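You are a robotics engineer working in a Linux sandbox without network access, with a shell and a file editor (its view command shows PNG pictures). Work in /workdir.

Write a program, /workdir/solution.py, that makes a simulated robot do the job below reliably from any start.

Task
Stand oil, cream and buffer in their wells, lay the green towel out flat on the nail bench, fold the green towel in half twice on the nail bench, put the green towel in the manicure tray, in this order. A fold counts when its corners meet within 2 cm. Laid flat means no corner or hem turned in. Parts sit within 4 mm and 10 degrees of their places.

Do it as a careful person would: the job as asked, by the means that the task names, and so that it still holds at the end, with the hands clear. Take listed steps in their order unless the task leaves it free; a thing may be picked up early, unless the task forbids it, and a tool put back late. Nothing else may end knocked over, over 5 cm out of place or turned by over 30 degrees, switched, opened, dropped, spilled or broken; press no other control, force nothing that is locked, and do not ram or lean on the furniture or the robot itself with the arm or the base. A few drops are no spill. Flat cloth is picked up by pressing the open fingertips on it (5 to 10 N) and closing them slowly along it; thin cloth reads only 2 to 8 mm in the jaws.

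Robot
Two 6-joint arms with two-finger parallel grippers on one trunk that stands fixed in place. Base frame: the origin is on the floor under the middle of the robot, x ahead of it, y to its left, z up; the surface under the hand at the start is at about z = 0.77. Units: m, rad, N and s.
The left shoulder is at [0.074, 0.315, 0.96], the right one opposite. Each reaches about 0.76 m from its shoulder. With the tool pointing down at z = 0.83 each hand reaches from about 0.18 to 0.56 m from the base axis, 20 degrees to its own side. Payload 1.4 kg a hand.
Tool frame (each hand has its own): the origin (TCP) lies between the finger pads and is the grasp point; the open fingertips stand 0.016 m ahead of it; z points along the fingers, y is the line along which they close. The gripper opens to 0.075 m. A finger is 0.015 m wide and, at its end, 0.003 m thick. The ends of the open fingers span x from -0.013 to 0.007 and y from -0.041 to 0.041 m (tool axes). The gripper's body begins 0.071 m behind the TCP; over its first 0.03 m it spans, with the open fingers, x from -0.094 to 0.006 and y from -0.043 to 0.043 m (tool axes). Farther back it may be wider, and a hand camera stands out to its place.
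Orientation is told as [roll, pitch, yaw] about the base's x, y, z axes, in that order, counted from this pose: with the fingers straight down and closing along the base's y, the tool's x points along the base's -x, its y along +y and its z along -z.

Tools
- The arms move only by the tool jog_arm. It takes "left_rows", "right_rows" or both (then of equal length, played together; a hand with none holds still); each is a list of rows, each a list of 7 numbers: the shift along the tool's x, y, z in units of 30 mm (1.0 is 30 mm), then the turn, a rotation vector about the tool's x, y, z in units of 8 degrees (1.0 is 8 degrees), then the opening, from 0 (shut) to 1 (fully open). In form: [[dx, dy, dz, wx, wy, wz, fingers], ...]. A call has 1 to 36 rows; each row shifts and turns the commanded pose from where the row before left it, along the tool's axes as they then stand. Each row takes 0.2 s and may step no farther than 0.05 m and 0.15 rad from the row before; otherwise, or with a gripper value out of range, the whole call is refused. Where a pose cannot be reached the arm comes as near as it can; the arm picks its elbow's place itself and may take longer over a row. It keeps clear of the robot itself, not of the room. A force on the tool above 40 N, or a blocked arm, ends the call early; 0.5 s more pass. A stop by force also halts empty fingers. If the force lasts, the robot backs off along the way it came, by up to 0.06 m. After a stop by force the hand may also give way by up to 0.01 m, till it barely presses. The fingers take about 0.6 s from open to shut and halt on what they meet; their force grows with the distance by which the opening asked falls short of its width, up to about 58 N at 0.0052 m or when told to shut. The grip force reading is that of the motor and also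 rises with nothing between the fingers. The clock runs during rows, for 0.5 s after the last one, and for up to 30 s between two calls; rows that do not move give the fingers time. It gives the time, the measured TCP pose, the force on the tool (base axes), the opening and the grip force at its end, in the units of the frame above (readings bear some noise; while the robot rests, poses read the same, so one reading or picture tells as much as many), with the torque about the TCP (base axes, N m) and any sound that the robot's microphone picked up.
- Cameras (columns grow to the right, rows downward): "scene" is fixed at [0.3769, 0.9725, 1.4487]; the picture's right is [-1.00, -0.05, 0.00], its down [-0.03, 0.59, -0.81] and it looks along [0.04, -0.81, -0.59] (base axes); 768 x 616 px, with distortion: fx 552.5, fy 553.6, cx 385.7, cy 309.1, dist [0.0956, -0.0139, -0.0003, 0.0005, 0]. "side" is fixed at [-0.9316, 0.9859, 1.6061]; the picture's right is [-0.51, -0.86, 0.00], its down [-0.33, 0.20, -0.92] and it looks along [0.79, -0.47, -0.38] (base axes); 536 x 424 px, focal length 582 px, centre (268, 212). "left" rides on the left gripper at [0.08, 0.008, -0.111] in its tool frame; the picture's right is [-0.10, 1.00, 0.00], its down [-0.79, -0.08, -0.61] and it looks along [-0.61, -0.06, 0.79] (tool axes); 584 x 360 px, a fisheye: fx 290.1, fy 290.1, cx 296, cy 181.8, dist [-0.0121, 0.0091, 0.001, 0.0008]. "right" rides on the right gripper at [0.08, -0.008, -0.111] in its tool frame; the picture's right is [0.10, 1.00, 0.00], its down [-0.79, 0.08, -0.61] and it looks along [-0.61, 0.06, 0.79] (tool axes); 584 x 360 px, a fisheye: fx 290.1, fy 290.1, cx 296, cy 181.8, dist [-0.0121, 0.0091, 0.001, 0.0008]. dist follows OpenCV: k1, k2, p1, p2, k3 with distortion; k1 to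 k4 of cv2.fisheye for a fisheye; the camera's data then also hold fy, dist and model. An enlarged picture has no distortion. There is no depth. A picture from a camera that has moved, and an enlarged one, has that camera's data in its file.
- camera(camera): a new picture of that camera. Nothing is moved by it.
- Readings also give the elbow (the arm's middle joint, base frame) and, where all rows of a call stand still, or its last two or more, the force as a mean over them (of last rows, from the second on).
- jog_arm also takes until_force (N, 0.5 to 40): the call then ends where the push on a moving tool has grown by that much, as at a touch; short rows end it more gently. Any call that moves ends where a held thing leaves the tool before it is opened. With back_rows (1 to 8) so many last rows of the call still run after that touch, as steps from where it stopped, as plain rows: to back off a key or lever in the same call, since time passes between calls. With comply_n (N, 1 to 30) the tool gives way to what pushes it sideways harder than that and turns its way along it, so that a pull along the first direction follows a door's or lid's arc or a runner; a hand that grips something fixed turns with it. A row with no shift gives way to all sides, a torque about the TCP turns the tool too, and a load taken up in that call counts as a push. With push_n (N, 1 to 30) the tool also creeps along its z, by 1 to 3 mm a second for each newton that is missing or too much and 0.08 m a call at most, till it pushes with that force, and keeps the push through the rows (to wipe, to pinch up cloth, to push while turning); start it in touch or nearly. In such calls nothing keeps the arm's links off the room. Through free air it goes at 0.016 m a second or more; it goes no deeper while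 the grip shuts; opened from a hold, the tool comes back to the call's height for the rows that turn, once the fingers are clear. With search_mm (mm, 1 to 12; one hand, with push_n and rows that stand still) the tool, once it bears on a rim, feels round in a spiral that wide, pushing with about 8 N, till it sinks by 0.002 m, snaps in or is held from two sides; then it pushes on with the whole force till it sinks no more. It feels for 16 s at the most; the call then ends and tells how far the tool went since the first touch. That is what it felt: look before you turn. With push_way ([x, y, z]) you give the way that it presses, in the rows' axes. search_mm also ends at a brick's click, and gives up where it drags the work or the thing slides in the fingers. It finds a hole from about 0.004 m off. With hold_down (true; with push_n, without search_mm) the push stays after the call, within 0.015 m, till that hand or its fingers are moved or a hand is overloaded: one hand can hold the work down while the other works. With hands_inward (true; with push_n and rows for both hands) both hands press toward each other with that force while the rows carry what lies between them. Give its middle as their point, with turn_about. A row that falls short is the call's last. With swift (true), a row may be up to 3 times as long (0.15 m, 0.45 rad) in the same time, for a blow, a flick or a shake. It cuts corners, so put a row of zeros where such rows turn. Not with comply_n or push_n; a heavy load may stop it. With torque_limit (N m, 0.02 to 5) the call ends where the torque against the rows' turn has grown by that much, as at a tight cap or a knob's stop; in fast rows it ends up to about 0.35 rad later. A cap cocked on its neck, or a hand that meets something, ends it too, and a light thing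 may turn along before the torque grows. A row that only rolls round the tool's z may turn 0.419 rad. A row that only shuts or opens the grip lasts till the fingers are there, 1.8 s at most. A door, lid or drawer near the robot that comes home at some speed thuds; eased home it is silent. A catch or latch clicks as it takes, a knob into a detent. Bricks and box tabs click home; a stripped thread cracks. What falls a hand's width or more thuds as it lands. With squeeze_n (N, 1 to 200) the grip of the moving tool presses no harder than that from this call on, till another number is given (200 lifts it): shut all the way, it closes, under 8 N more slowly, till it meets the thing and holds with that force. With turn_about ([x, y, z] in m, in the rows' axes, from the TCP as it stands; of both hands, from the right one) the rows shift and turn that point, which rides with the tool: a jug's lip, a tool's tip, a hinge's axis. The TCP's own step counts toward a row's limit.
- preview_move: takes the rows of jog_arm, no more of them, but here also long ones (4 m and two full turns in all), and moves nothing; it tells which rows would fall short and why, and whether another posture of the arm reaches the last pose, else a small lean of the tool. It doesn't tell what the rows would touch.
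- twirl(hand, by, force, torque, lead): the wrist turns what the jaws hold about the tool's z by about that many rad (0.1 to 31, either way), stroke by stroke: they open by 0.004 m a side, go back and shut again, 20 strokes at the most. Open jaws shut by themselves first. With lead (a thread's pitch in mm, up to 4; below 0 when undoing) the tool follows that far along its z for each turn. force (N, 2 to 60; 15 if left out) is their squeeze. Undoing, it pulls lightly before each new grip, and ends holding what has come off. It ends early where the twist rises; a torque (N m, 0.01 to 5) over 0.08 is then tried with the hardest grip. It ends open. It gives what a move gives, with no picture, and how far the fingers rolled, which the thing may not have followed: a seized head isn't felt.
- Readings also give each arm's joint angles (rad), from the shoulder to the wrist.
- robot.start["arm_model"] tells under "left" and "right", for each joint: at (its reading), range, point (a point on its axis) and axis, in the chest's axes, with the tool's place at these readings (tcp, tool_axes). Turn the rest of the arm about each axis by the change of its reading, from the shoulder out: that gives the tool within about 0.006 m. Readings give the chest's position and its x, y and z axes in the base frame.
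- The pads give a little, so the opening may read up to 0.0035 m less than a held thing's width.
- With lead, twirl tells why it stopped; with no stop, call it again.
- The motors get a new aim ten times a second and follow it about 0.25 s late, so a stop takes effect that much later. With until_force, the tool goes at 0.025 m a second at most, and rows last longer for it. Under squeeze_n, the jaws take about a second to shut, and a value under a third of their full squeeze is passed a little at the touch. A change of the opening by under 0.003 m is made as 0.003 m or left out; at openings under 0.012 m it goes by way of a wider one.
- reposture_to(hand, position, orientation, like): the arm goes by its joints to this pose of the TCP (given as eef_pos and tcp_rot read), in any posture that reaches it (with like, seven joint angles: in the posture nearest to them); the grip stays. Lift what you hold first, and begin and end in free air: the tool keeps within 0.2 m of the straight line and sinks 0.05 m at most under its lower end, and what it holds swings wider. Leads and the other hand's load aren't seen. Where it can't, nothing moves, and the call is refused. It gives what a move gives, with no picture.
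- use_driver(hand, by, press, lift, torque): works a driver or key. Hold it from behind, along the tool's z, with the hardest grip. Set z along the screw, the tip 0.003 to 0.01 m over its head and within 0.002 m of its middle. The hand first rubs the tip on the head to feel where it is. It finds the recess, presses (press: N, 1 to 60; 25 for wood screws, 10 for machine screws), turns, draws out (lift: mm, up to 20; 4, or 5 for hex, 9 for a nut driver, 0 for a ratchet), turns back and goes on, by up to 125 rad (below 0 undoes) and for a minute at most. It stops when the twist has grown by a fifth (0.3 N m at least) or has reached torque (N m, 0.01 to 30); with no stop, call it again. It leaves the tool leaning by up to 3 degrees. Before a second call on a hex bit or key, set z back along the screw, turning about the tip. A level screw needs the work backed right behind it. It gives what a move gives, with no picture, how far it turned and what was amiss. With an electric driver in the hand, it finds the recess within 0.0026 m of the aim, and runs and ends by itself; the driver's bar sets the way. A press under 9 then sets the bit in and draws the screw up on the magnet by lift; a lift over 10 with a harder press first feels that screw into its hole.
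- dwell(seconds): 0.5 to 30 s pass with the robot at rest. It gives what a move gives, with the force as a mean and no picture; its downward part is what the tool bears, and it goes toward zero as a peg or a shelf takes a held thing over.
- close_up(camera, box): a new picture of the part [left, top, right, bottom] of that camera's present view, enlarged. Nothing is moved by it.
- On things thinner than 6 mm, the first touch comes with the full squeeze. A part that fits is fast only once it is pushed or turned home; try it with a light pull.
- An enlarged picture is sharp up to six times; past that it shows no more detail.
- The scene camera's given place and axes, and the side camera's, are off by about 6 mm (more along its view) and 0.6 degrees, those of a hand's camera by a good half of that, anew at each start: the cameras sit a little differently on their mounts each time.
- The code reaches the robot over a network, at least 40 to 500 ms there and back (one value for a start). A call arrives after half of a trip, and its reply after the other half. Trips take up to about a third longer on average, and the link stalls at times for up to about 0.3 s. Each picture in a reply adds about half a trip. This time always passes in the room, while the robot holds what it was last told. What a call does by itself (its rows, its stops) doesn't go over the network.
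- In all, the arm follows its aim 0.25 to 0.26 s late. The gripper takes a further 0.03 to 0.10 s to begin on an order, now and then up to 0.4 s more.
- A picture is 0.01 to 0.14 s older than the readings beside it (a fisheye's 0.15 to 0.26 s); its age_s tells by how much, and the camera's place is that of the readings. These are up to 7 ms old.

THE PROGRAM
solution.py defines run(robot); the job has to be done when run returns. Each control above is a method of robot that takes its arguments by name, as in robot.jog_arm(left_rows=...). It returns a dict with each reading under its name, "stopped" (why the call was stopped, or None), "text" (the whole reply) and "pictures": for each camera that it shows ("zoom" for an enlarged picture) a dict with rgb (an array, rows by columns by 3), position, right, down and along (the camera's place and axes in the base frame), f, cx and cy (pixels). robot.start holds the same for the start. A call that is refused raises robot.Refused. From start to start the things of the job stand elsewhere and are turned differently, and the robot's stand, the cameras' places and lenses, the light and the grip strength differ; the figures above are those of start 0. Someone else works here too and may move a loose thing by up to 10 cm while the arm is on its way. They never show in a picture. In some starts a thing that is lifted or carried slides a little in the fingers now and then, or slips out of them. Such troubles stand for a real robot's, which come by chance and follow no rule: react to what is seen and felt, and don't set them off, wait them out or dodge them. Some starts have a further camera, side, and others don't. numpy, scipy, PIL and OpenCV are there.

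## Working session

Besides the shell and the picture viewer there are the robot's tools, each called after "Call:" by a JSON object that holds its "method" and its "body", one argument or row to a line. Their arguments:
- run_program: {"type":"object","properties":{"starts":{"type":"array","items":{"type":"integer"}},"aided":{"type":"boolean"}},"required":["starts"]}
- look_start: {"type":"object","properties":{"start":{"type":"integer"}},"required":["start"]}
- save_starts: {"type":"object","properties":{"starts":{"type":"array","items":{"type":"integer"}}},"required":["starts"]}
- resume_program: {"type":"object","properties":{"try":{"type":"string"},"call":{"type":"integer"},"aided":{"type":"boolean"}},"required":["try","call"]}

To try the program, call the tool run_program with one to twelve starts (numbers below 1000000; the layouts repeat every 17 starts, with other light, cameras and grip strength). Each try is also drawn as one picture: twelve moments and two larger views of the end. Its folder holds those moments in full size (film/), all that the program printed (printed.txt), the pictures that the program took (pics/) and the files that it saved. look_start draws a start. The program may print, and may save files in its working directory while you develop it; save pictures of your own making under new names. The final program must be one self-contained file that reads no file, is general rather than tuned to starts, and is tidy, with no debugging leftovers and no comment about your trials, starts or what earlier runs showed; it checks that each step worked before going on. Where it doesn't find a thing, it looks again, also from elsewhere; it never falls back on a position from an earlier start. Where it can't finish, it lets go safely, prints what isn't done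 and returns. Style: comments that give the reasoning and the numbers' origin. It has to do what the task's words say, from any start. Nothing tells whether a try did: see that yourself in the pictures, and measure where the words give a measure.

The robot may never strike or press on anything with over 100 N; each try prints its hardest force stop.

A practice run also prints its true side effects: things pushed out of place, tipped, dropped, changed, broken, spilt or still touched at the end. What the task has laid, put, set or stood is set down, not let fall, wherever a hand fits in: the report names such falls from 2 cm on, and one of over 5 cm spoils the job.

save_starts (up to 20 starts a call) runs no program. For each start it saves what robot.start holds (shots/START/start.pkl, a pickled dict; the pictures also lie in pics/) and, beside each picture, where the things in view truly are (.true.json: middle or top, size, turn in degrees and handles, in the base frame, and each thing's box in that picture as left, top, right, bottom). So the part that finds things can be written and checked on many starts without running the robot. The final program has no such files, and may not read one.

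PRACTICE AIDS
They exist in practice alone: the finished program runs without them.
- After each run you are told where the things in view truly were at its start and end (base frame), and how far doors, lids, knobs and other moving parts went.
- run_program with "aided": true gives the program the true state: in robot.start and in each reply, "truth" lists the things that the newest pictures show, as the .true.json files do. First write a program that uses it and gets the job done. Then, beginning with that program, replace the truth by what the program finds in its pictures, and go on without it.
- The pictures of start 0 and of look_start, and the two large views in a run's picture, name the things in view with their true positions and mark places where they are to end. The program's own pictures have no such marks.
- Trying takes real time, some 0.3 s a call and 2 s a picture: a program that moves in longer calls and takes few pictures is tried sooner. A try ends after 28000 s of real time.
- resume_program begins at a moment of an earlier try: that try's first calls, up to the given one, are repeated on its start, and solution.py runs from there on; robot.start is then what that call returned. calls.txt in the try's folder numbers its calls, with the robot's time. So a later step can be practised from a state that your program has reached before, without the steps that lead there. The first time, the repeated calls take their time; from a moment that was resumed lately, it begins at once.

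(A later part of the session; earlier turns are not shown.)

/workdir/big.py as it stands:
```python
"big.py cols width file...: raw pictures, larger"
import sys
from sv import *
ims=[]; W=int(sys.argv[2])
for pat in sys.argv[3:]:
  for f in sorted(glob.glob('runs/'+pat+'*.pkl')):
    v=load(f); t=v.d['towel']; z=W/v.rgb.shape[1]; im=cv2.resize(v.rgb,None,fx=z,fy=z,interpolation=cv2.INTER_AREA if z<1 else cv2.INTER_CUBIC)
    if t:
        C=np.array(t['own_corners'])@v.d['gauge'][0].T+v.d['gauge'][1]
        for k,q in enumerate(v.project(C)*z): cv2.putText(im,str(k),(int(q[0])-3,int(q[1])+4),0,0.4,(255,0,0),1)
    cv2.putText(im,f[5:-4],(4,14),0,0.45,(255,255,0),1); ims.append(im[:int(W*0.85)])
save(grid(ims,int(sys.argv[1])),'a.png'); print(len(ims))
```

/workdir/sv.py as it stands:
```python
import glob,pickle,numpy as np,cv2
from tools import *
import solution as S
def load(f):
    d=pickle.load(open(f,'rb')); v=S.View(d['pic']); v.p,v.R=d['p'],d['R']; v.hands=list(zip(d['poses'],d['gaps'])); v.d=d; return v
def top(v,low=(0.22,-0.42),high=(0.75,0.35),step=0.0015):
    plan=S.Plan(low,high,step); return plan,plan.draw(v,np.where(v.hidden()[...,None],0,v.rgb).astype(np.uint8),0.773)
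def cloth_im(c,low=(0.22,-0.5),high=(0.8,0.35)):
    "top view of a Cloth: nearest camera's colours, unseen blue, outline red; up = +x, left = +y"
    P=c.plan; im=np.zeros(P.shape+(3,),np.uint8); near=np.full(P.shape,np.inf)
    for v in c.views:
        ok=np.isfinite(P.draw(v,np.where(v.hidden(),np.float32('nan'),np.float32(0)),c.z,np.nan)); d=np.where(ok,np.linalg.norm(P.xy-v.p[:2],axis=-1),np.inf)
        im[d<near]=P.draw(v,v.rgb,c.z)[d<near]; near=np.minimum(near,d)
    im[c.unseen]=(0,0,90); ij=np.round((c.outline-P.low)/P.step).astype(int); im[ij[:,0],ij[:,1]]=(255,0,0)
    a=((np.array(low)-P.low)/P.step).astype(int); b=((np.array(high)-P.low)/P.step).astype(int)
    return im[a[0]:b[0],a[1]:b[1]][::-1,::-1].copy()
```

```bash
cd /workdir && ls && wc -l src/*.py solution.py && cat src/x_f2.py
```

```text
__pycache__
an1.py
an2.py
an3.py
an4.py
an5.py
an6.py
big.py
build.sh
cache
cyc.py
fake.py
fit1.pkl
lg.py
pics
runs
rv.py
sh2.py
shots
showsn.py
solution.py
src
start0
sv.py
t_items.py
t_loc.py
t_oil.py
t_reach.py
t_reach2.py
t_reach3.py
t_s2.py
t_shape.py
t_sight.py
t_tray.py
tools.py
tv.py
v
    77 src/a_head.py
   225 src/b_arm.py
   186 src/c_rig.py
   115 src/d_view.py
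   169 src/e_tray.py
   114 src/f_cal.py
    37 src/g_bench.py
   296 src/g_items.py
    82 src/h_cloth.py
   219 src/i_pinch.py
   174 src/j_spread.py
   138 src/k_fold.py
    20 src/x_arm.py
   116 src/x_dev.py
    39 src/x_exp.py
    76 src/x_f1.py
    65 src/x_f2.py
    19 src/x_fr.py
    52 src/x_lib.py
     0 src/x_none.py
    12 src/x_p1.py
    38 src/x_pv.py
     9 src/x_run.py
    77 src/x_vis.py
  2013 solution.py
  4368 total

def pairs():
    C=corners(); return 'pairs '+' '.join('%d%d:%s'%(a,b,np.round(1000*(C[a]-C[b])).astype(int).tolist()) for a,b in ((0,3),(1,2),(0,1),(3,2)) if dist(C[a],C[b])<0.15)+' max %.0f'%(1000*spread_of())
def spread_of():
    C=corners(); return max(dist(a,b) for a in C for b in C)
def resume_towel(robot,path):
    rig,d=resumed(robot,path); tray,bench=dev_setup(rig)
    hands=Hands(rig,bench,tray.solids()+[bench.extractor]); return rig,tray,bench,hands,Spreader(hands)
def around(p,h0=-0.25,h1=0.03): return [p+[a,b,h] for a in (-0.13,0.13) for b in (-0.15,0.15) for h in (h0,h1)]
def packet(fo,cloth):
    middle,along,L,W=fo.axes(cloth)
    log('packet',mm(middle),mm([L,W]),'turn %.0f'%np.degrees(heading(along)-np.pi/2),tw()); log(pairs())
    return middle,along,L,W
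def corner_views(fo,which=(1,)):
    hands,rig,arm=fo.hands,fo.rig,fo.rig.right; C=corners(); c=C[np.argmin(C[:,2]),:2]+[-0.03,0.02]
    for k in which:
        yaw,lean,back=((0,0.0,0.0),(np.pi/2,0.25,0.16))[k]
        for more in np.arange(0,0.8,0.05):
            R=aim(yaw,lean+more); p=at(c-way(yaw)*back,BENCH_Z+0.22)-R@[0.08,0,-0.111]
            if arm.room(p,R)>0.02: break
        arm.grip=1.0; hands.travel({arm:(p,R)},0)
        TAG.append('corner'); rig.look(arm,[at(c+[a,b],BENCH_Z+0.01) for a in (-0.11,0.07) for b in (-0.06,0.11)])
    log('corners',rel())
def rel():
    L=corners()[LAY[0]]; return np.round(1000*(L-L[0])).astype(int)[1:].tolist(),'base',mm(L[0]),'max %.0f'%(1000*spread_of())
LAY=[np.array([3,0,1,2])]
def tent2(fo,cloth,inset=0.036,opening=0.05,press=0.017,bias=0.0,low=0.022,tilt=-1.3):
    hands,rig,arm=fo.hands,fo.rig,fo.rig.right
    middle,along,L,W=fo.axes(cloth); ahead=way(heading(along)-np.pi/2); yaw=heading(ahead)
    xy=middle+ahead*(W/2-inset)
    lean=hands.least_lean(arm,[(at(xy,BENCH_Z+h),yaw,0) for h in (-0.01,0.04)]); R=aim(yaw,lean)
    rig.park(rig.left)
    near=hands.survey({arm:middle},CLOTH_Z+0.003,0.0)
    c=near.centre(middle+0.02*ahead,along,0.025); seen=near.border(c-0.03*ahead,ahead,0.02)-inset*ahead
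    C=corners()[:,:2]; log(' centre',mm(seen-xy),'true',mm(np.dot(C.mean(0)-seen,along)),mm((C-seen)@ahead),'lean',round(np.degrees(lean)))
    xy=seen+bias*along
    fo.hover({arm:(xy,R)},opening)
    fo.lift({arm:(xy,R,(0,0))},0.006,0.002,press)
    end=np.array([fo.bench.edge+0.12,fo.home[1]-0.01]); pull=way(np.pi/2); depth=0.19
    stops=[(at(end-back*pull,BENCH_Z+h),0.0,share*tilt) for back,h,share in ((depth+0.06,depth+0.035,1),(depth+0.05,depth+0.015,1),(depth-0.04,depth-0.04,1),(0.09,0.09,0.9),(0.035,0.045,0.55),(0,low,0.4))]
    stops=[(at(xy-[0.02,0],BENCH_Z+depth+0.04),yaw,0),(stops[0][0]+[0,0,0.01],0,0)]+stops
    route=[hands.pose(tip,hands.tilted(y,max(lean,hands.least_lean(arm,[(tip,y,t)])+0.03),t)) for tip,y,t in stops]
    route[-1]=hands.pose(stops[-1][0],hands.tilted(0,hands.least_lean(arm,[(stops[-1][0]+[0,0.025,0.025],0,0.4*tilt)]),0.4*tilt))
    log(' leans',[round(np.degrees(hands.least_lean(arm,[s]))) for s in stops])
    hands.convey({arm:route[:2]},0.12,rest=2); log(' up',mm(arm.gap),mm(arm.tip()),round(np.degrees(arm.lean())),rel(),snap(rig,'up',None,around(arm.tip())))
    hands.convey({arm:route[2:3]},0.12,rest=4)
    log(' hangs',mm(arm.gap),mm(arm.tip()),round(np.degrees(arm.lean())),rel(),snap(rig,'hang',None,around(arm.tip())))
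    hands.convey({arm:route[3:6]},0.1)
    log(' mid',mm(arm.gap),mm(arm.tip()),rel(),snap(rig,'mid',None,around(arm.tip()-[0,0.05,0],-0.12)))
    hands.convey({arm:route[6:]},0.1)
    log(' down',mm(arm.gap),mm(arm.tip()),round(np.degrees(arm.lean())),rel(),snap(rig,'down',None,around(arm.tip()-[0,0.08,0],-0.03)))
    hands.release([arm],0.04,None,(0,0.02,0.02))
    log(' free',rel(),tw(),snap(rig,'free',None,around(at(end,BENCH_Z)-[0,0.08,0],0,0.05)))
def side_view(fo):
    hands,rig,arm=fo.hands,fo.rig,fo.rig.right; C=corners().mean(0)
    rig.park(arm); TAG.append('side'); rig.look(None,[at(C[:2]+[a,b],BENCH_Z+0.01) for a in (-0.15,0.03) for b in (-0.03,0.24)])
@guarded
def run(robot):
    global SNAP
    rig,tray,bench,hands,sp=resume_towel(robot,'/workdir/runs/018_start12/ck_laid3.pkl')
    fo=Folder(sp); arm=rig.right; fo.STAGGER={'left':0.0,'right':0.0}
    fo.first_fold(sp.inspect()); cloth=fo.see_strip(); packet(fo,cloth)
    SNAP=True
    tent2(fo,cloth)
    corner_views(fo,(1,)); side_view(fo)
```

Call:
{"method": "resume_program", "body": {
  "try": "018_start12",
  "call": 130,
  "aided": true
}}

```text
start 12: the program ran to its end; ended at 396 s after 48 calls; force stops 0; side effects: none; picture: runs/031_start12/film.png
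truly, at the start (base frame, m): manicure tray middle [0.517, 0.395, 0.781], turned -90.0 degrees; cuticle oil middle [0.457, 0.32, 0.817], turned -80.0 degrees; hand cream middle [0.472, 0.465, 0.799], turned -105.0 degrees; nail buffer middle [0.442, 0.39, 0.821], turned -78.0 degrees; green towel middle [0.471, -0.302, 0.796], its own corners [[0.513, -0.245, 0.773], [0.363, -0.262, 0.773], [0.385, -0.25, 0.81], [0.585, -0.409, 0.791]], 24% lying open; nail bench top [0.572, 0.065, 0.77], turned -90.0 degrees; manicure tray top [0.487, 0.395, 0.776], turned -90.0 degrees
truly, at the end (base frame, m): manicure tray middle [0.517, 0.395, 0.781], turned -90.0 degrees; cuticle oil middle [0.457, 0.32, 0.817], turned -80.0 degrees; hand cream middle [0.472, 0.465, 0.799], turned -105.0 degrees; nail buffer middle [0.442, 0.39, 0.821], turned -78.0 degrees; green towel middle [0.462, -0.226, 0.782], its own corners [[0.527, -0.321, 0.773], [0.517, -0.331, 0.775], [0.563, -0.3, 0.773], [0.536, -0.296, 0.778]], 28% lying open; nail bench top [0.572, 0.065, 0.77], turned -90.0 degrees; manicure tray top [0.487, 0.395, 0.776], turned -90.0 degrees; pink t-shirt middle [0.509, -0.559, 0.803], its own corners (two of the hem, then the upper outer ends) [[0.5, -0.479, 0.771], [0.51, -0.551, 0.771], [0.409, -0.607, 0.771], [0.581, -0.503, 0.771]], the middle of its top edge [0.484, -0.644, 0.775], 20% lying open; blank swatch middle [0.452, -0.785, 0.777], turned -90.0 degrees; dust extractor switch middle [0.581, -0.44, 0.799], turned to -18.0 degrees (shut -18.0, open 18.0)
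truly, parts that move: dust extractor drawer slides from 0 (shut) to 160 (open) mm: -0 at the start, -0 to -0 on the way, -0 at the end; dust extractor switch turns from -18 (shut) to 18 (open) degrees: -18 at the start, -18 to -18 on the way, -18 at the end; make-up mirror switch turns from -18 (shut) to 18 (open) degrees: -18 at the start, -18 to -18 on the way, -18 at the end; nail drill switch slides from 0 (shut) to 12 (open) mm: -0 at the start, -0 to -0 on the way, -0 at the end
```

```bash
cd /workdir && cut -c1-260 runs/031_start12/log.txt; ls runs/031_start12; python3 big.py 3 520 '031_start12/s00[789]' '031_start12/s01[0-6]'
```

```text
 299.6    4 #130 cached
 299.6    4 #130 bench edge -4.4 middle -37.0 mirror -3.9 gauge -0.1
 306.1   29 #135  centre left [-3.3 -0. ] true 1.8 272.4
 306.1   35 #136  centre right [-7.4 -0.1] true 6.6 264.1
 314.3   52 #141  press left [-0.5  0.   0.1] [-1.1  1.7  6.3] lean 0 yaw -90 open 48
 314.3   52 #141  press right [ 3.7  1.7 -2.3] [0.3 0.5 5.3] lean 1 yaw -269 open 48
 317.7   67 #142  shut left [ 0.8  0.4 -0.4] 3.6 
 317.7   67 #142  shut right [ 2.6  0.9 -3.2] 3.9 
 319.2   81 #143  took [('left', np.float64(3.6)), ('right', np.float64(3.9))] [[380, 240, 3], [389, -172, 3], [616, -167, 3], [615, 246, 3]] open 0.89 top 0.807
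 323.4  116 #144  hangs [np.float64(3.6), np.float64(3.9)] [array([578.9,  51.7, 926.2]), array([ 575.7, -286.1,  925.2])] [27, 18] [[575, 84, 34], [561, -322, 37], [567, -322, 46], [581, 86, 37]] open 0.11 top 0.942
 326.9  144 #145  down [array([400.4,  57. , 785.4]), array([ 396.4, -283.4,  780.3])] [[513, 93, 3], [514, -320, 3], [520, -319, 7], [522, 95, 6]] open 0.50 top 0.801
 336.4  187 #150 packet [ 460.3 -115. ] [421.1 143.9] turn -1 [[513, 93, 3], [514, -320, 3], [520, -319, 7], [522, 95, 5]] open 0.52 top 0.799
 336.4  187 #150 pairs 03:[-9, -2, -2] 12:[-6, -1, -4] max 415
 344.4  205 #153  centre [-5.7 -1.5] true 5.3 [17.9 28.5 34.4 26.8] lean 0
 353.9  240 #159  press right [ 0.2 -0.9 -0.2] [2.9 1.  8.4] lean 0 yaw -1 open 50
 357.2  274 #161  shut right [ 0.9 -0.1 -0.9] 6.7 
 359.1  290 #162  took [('right', np.float64(6.2))] [[520, 74, 3], [523, -302, 3], [529, -299, 6], [529, 75, 5]] open 0.45 top 0.817
 359.1  290 #162  leans [17, 13, 10, 10, 20, 21, 10, 7]
 364.2  340 #164  up 6.2 [ 469.1 -378.3 1006.4] 15 ([[-15, -19, -14], [-28, -30, -25], [18, -13, 11]], 'base', array([ 537.3, -351.9,  837. ]), 'max 61') 
 369.5  379 #166  hangs 4.5 [ 471.5 -371.1  990.5] 73 ([[-2, -12, -2], [-14, -18, -6], [29, -13, 36]], 'base', array([ 528.3, -357.8,  809. ]), 'max 60') 
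 373.0  406 #168  mid 4.2 [ 472.9 -219.   862.5] ([[-8, -24, -5], [-18, -35, -3], [29, -4, -5]], 'base', array([ 536.4, -332.8,  778. ]), 'max 56') 
 376.6  436 #170  down 4.2 [ 468.5 -133.6  788.7] 34 ([[-9, -25, -4], [-19, -35, -2], [28, -5, -4]], 'base', array([ 534.4, -294.8,  777. ]), 'max 56') 
 378.8  457 #172  open [[525, -320, 3], [515, -330, 5], [561, -299, 3], [534, -295, 8]] open 0.28 top 0.805 
 380.9  469 #174  free ([[-9, -25, -5], [-19, -35, -3], [27, -4, -5]], 'base', array([ 534.4, -294.8,  778. ]), 'max 56') [[525, -320, 3], [515, -330, 5], [561, -299, 3], [534, -295, 8]] open 0.28 top 0.803 
 387.2  489 #176 corners ([[-9, -25, -5], [-19, -35, -3], [27, -4, -5]], 'base', array([ 534.4, -294.8,  778. ]), 'max 56')
 395.5  506 #178 end
calls.txt
film
film.png
log.txt
pics
printed.txt
s001_survey.pkl
s002_survey.pkl
s003_first_fold.pkl
s004_first_fold.pkl
s005_survey.pkl
s006_survey.pkl
s007_survey.pkl
s008_shut.pkl
s009_up.pkl
s010_hang.pkl
s011_mid.pkl
s012_down.pkl
s013_open.pkl
s014_free.pkl
s015_corner.pkl
s016_side.pkl
solution.py
10
```

View /workdir/v/a.png

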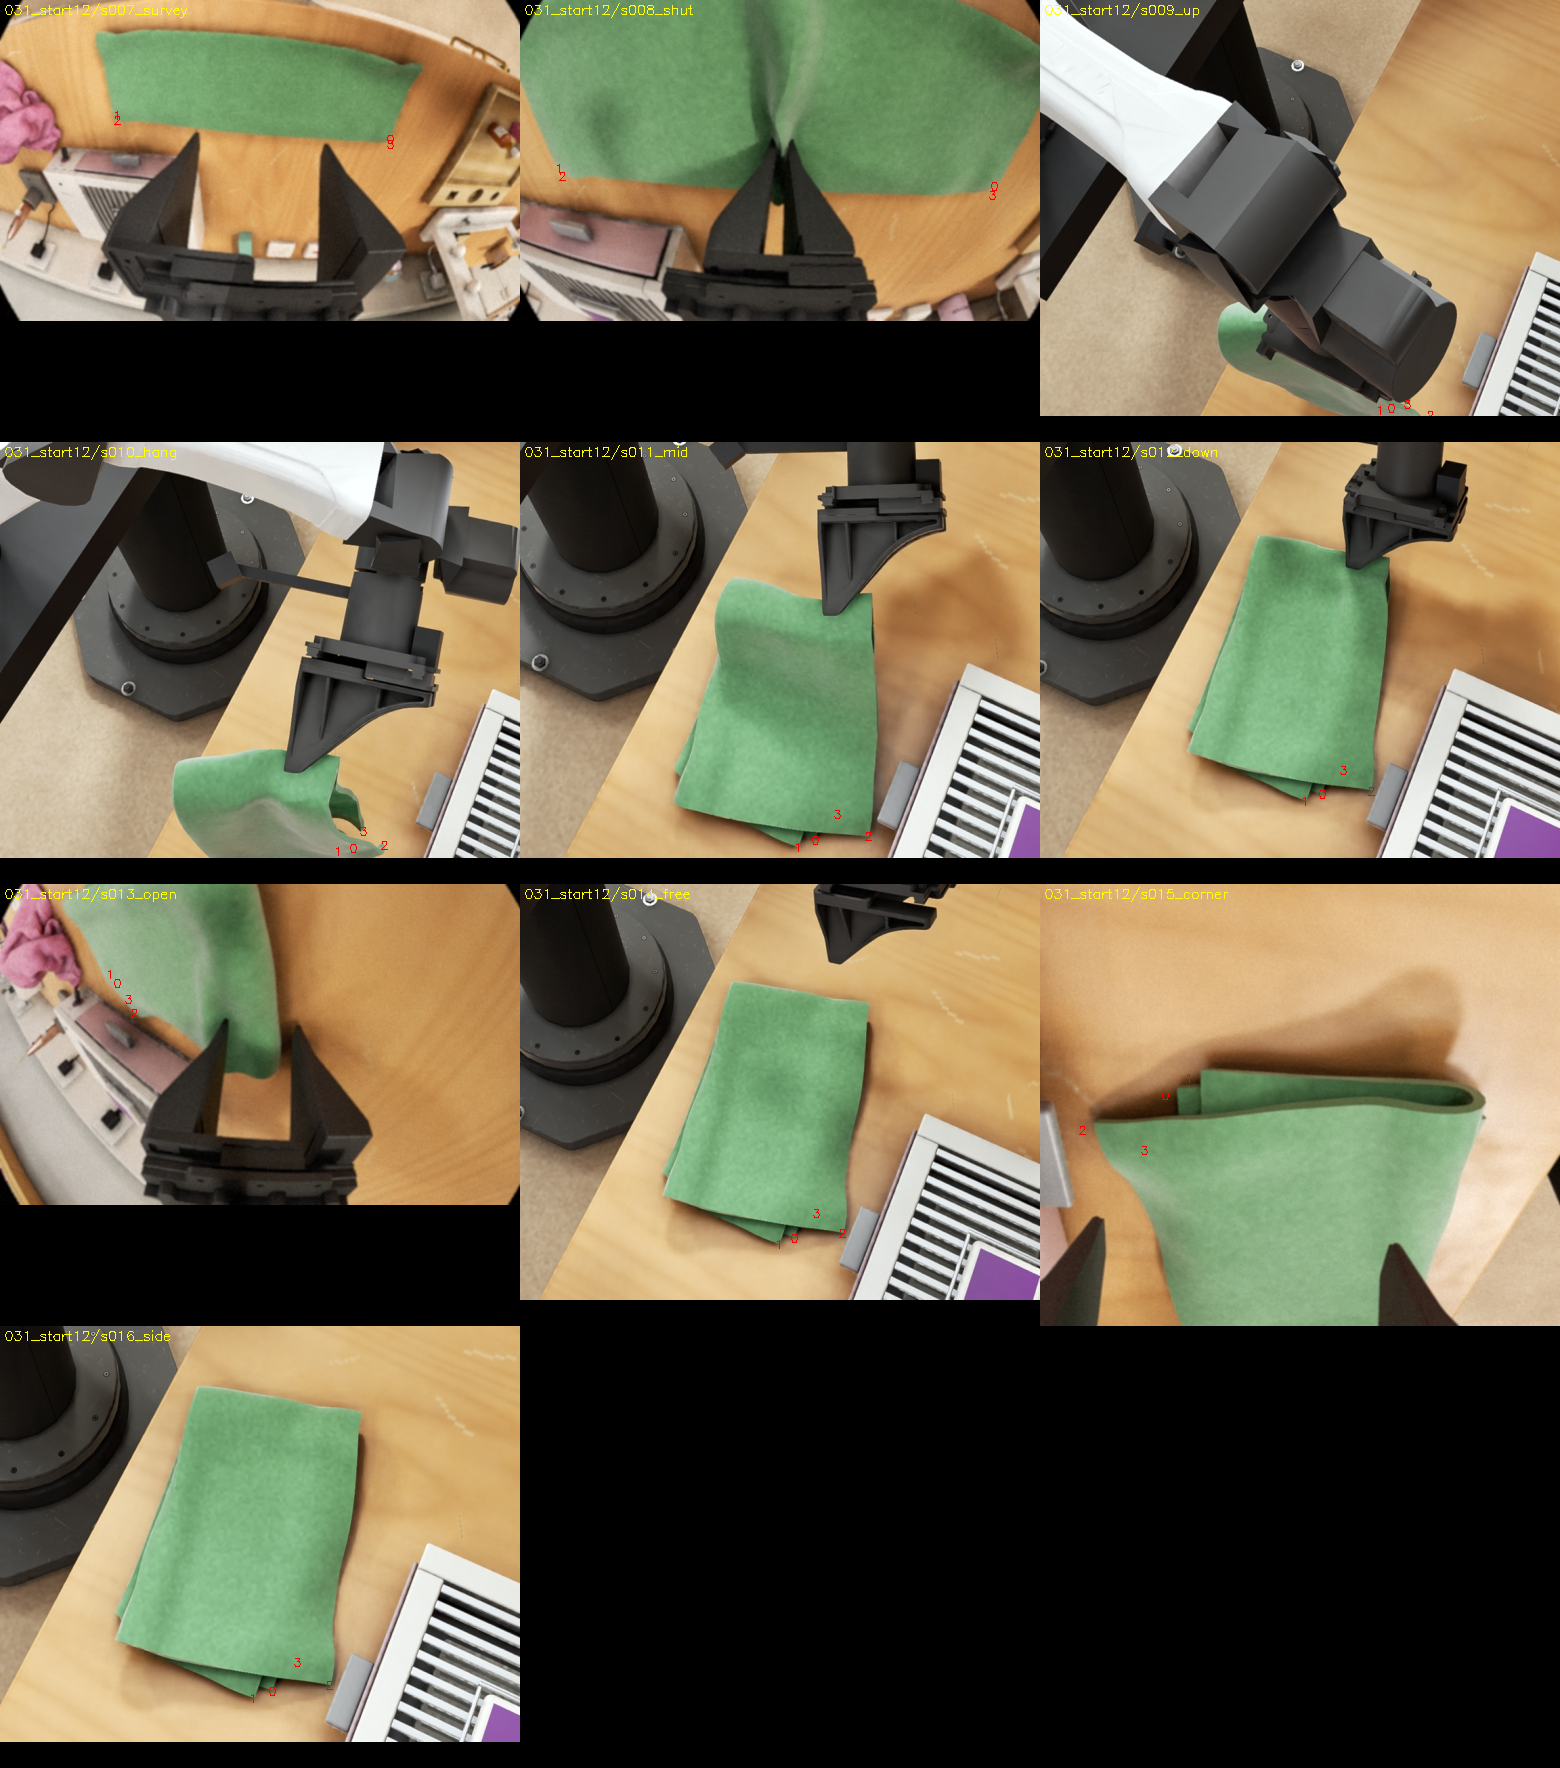

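```bash
cd /workdir && for r in runs/019* runs/02[0-9]_start12 runs/030_start12; do echo == $r; grep -E 'packet|pairs|corners|free|open \[' $r/log.txt | cut -c1-200 | tail -7; done
```

```text
== runs/019_start12
 335.7 1447 #156 pairs [23, 43]
 369.6 1618 #172 pairs [23, 40, 41, 18, 18, 57]
== runs/020_start12
 341.7  235 #155 pairs 03:[-3, -1, 6] 12:[-6, 0, 6] max 412
 374.9  421 #172 pairs 03:[-19, -19, 2] 12:[8, -31, -1] 01:[-55, 17, 9] 32:[-28, 5, 6] max 58
 417.7  606 #187 pairs 03:[-9, 10, 25] 12:[7, -37, -1] max 242
== runs/021_start12
 341.2  155 #156 pairs 03:[-8, -2, -4] 12:[-8, -3, -4] max 416
 374.0  316 #174 pairs 03:[3, 4, -7] 12:[-40, 45, -6] 01:[-9, 3, 4] 32:[-52, 44, 5] max 69
== runs/022_start12
 388.4  418 #167 pairs 03:[-6, -1, -4] 12:[-26, 38, -4] 01:[-2, 4, 5] 32:[-22, 43, 5] max 50
 417.2  587 #183 packet [435.  87.] [216. 138.] turn 0 [[431, 149, 3], [420, 149, 6], [460, 136, 3], [451, 156, 3]] open 0.22 top 0.821
 417.2  587 #183 pairs 03:[-20, -7, 0] 12:[-40, 13, 3] 01:[11, 0, -3] 32:[-9, 20, 0] max 42
 445.8  791 #198 packet [440.9  88.7] [215.3 134.3] turn -4 [[465, 180, 3], [455, 177, 3], [455, 143, 8], [474, 176, 3]] open 0.21 top 0.822
 445.8  791 #198 pairs 03:[-9, 4, 0] 12:[0, 34, -5] 01:[10, 3, 0] 32:[19, 33, -5] max 39
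 474.2  982 #214 packet [448.3 114.7] [223.7 151.3] turn -2 [[508, 226, 3], [496, 223, 3], [517, 193, 7], [519, 207, 10]] open 0.27 top 0.809
 474.2  982 #214 pairs 03:[-11, 19, -7] 12:[-21, 30, -4] 01:[12, 3, 0] 32:[2, 14, 3] max 37
== runs/023_start12
 637.4 1363 #326  open [[461, 72, 8], [518, -5, 33], [519, -19, 29], [534, -29, 42]] open 0.19 top 0.842 
 642.9 1385 #329 packet [455.3 -15.6] [209.8 149.3] turn -38 [[461, 72, 8], [518, -5, 32], [519, -19, 29], [533, -29, 43]] open 0.19 top 0.842
 642.9 1385 #329 pairs 03:[-72, 101, -35] 12:[-1, 14, 3] 01:[-57, 77, -24] 32:[14, -10, 14] max 129
 677.4 1606 #347 packet [475.9 397. ] [213.2 160.7] turn 7 [[463, 493, 9], [526, 401, 33], [527, 386, 32], [533, 381, 45]] open 0.22 top 0.842
 677.4 1606 #347 pairs 03:[-70, 112, -36] 12:[-1, 15, 1] 01:[-63, 92, -24] 32:[6, -5, 13] max 137
 710.1 1901 #361 packet [464.6 403. ] [212.4 143.2] turn 19 [[467, 512, 10], [508, 389, 31], [515, 380, 34], [523, 381, 47]] open 0.22 top 0.834
 710.1 1901 #361 pairs 03:[-56, 131, -37] 12:[-7, 9, -3] 01:[-41, 123, -21] 32:[8, 1, 13] max 147
== runs/024_start12
 340.1  207 #150 packet [ 454.3 -111.5] [419.1 143.8] turn 0 [[510, 96, 3], [510, -317, 3], [517, -314, 7], [517, 97, 7]] open 0.51 top 0.801
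 340.1  207 #150 pairs 03:[-7, -1, -4] 12:[-7, -3, -4] max 414
 373.0  376 #168  open [[496, -223, 69], [511, -310, 3], [518, -307, 7], [516, -275, 31]] open 0.28 top 0.839 
 378.4  397 #171 packet [ 449.2 -199.5] [219.  139.5] turn 0 [[512, -255, 37], [511, -310, 3], [518, -307, 6], [518, -278, 19]] open 0.29 top 0.807
 378.4  397 #171 pairs 03:[-7, 23, 18] 12:[-7, -3, -3] 01:[0, 55, 34] 32:[0, 29, 13] max 65
== runs/025_start12
== runs/026_start12
 433.4  596 #200 corners ([[7, 2, 4], [12, 32, 23], [10, -1, 16]], 'base', array([ 501.4, -304.8,  773. ]), 'max 41')
 439.6  614 #204 corners ([[7, 2, 4], [12, 32, 23], [10, -1, 16]], 'base', array([ 501.4, -304.8,  773. ]), 'max 41')
 445.7  632 #206 packet [ 450.4 -198. ] [212.4 143.1] turn -3 [[513, -273, 26], [501, -305, 3], [508, -303, 7], [511, -306, 19]] open 0.27 top 0.809
 445.7  632 #206 pairs 03:[2, 33, 7] 12:[-7, -2, -4] 01:[12, 32, 23] 32:[3, -3, 12] max 41
 479.9  829 #224 packet [484.6 143.4] [219.6 145.8] turn -10 [[538, 57, 25], [522, 26, 3], [530, 27, 7], [533, 25, 21]] open 0.27 top 0.804
 479.9  829 #224 pairs 03:[5, 32, 4] 12:[-8, -1, -4] 01:[16, 31, 22] 32:[3, -2, 14] max 41
 479.9  829 #224 corners ([[8, 1, 4], [16, 31, 22], [11, -1, 18]], 'base', array([522. ,  26.2, 773. ]), 'max 41')
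== runs/027_start12
 339.8  126 #149 packet [ 456.8 -113.2] [418.5 142.5] turn 0 [[512, 93, 3], [510, -319, 3], [518, -315, 6], [520, 96, 6]] open 0.51 top 0.802
 339.8  126 #149 pairs 03:[-8, -3, -3] 12:[-8, -4, -3] max 415
 372.4  264 #168  open [[512, -253, 52], [509, -302, 3], [517, -298, 6], [512, -273, 62]] open 0.27 top 0.832 
 381.8  294 #173 corners ([[8, 4, 2], [7, 3, 23], [6, 28, 25]], 'base', array([ 509.4, -302.8,  773. ]), 'max 38')
 405.6  372 #184 corners ([[8, 5, 3], [7, 3, 23], [19, 34, 27]], 'base', array([ 514.4, -295.8,  773. ]), 'max 47')
== runs/028_start12
 347.9  199 #151 packet [ 449.4 -110. ] [424.7 136.3] turn -2 [[509, 103, 3], [469, -306, 3], [493, -314, 24], [503, 90, 9]] open 0.48 top 0.805
 347.9  199 #151 pairs 03:[6, 13, -6] 12:[-24, 8, -21] max 418
== runs/029_start12
 342.7  196 #151 packet [ 451.6 -109.3] [423.8 147.7] turn -1 [[499, 106, 3], [526, -307, 6], [495, -317, 5], [506, 96, 6]] open 0.52 top 0.803
 342.7  196 #151 pairs 03:[-7, 10, -3] 12:[31, 10, 1] max 423
 379.2  352 #172  free ([[5, -31, 0], [29, 32, 5], [24, 30, 12]], 'base', array([ 516.6, -208.8,  773. ]), 'max 68') [[522, -240, 3], [546, -177, 8], [541, -179, 15], [517, -209, 3]] open 0.29 top 0.8
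 381.5  357 #174 packet [ 467.2 -119.2] [235.5 148.5] turn 0 [[522, -240, 3], [546, -177, 8], [541, -179, 15], [517, -209, 3]] open 0.29 top 0.811
 381.5  357 #174 pairs 03:[5, -31, 0] 12:[5, 2, -7] 01:[-24, -63, -5] 32:[-24, -30, -12] max 68
 387.6  370 #176 corners ([[5, -31, 0], [29, 32, 5], [24, 30, 12]], 'base', array([ 516.6, -208.8,  773. ]), 'max 68')
== runs/030_start12
 334.9  174 #149 packet [ 456.8 -114.1] [419.5 147.1] turn -1 [[512, 92, 3], [509, -319, 3], [518, -316, 6], [522, 95, 5]] open 0.52 top 0.794
 334.9  174 #149 pairs 03:[-10, -3, -2] 12:[-9, -3, -3] max 414
```

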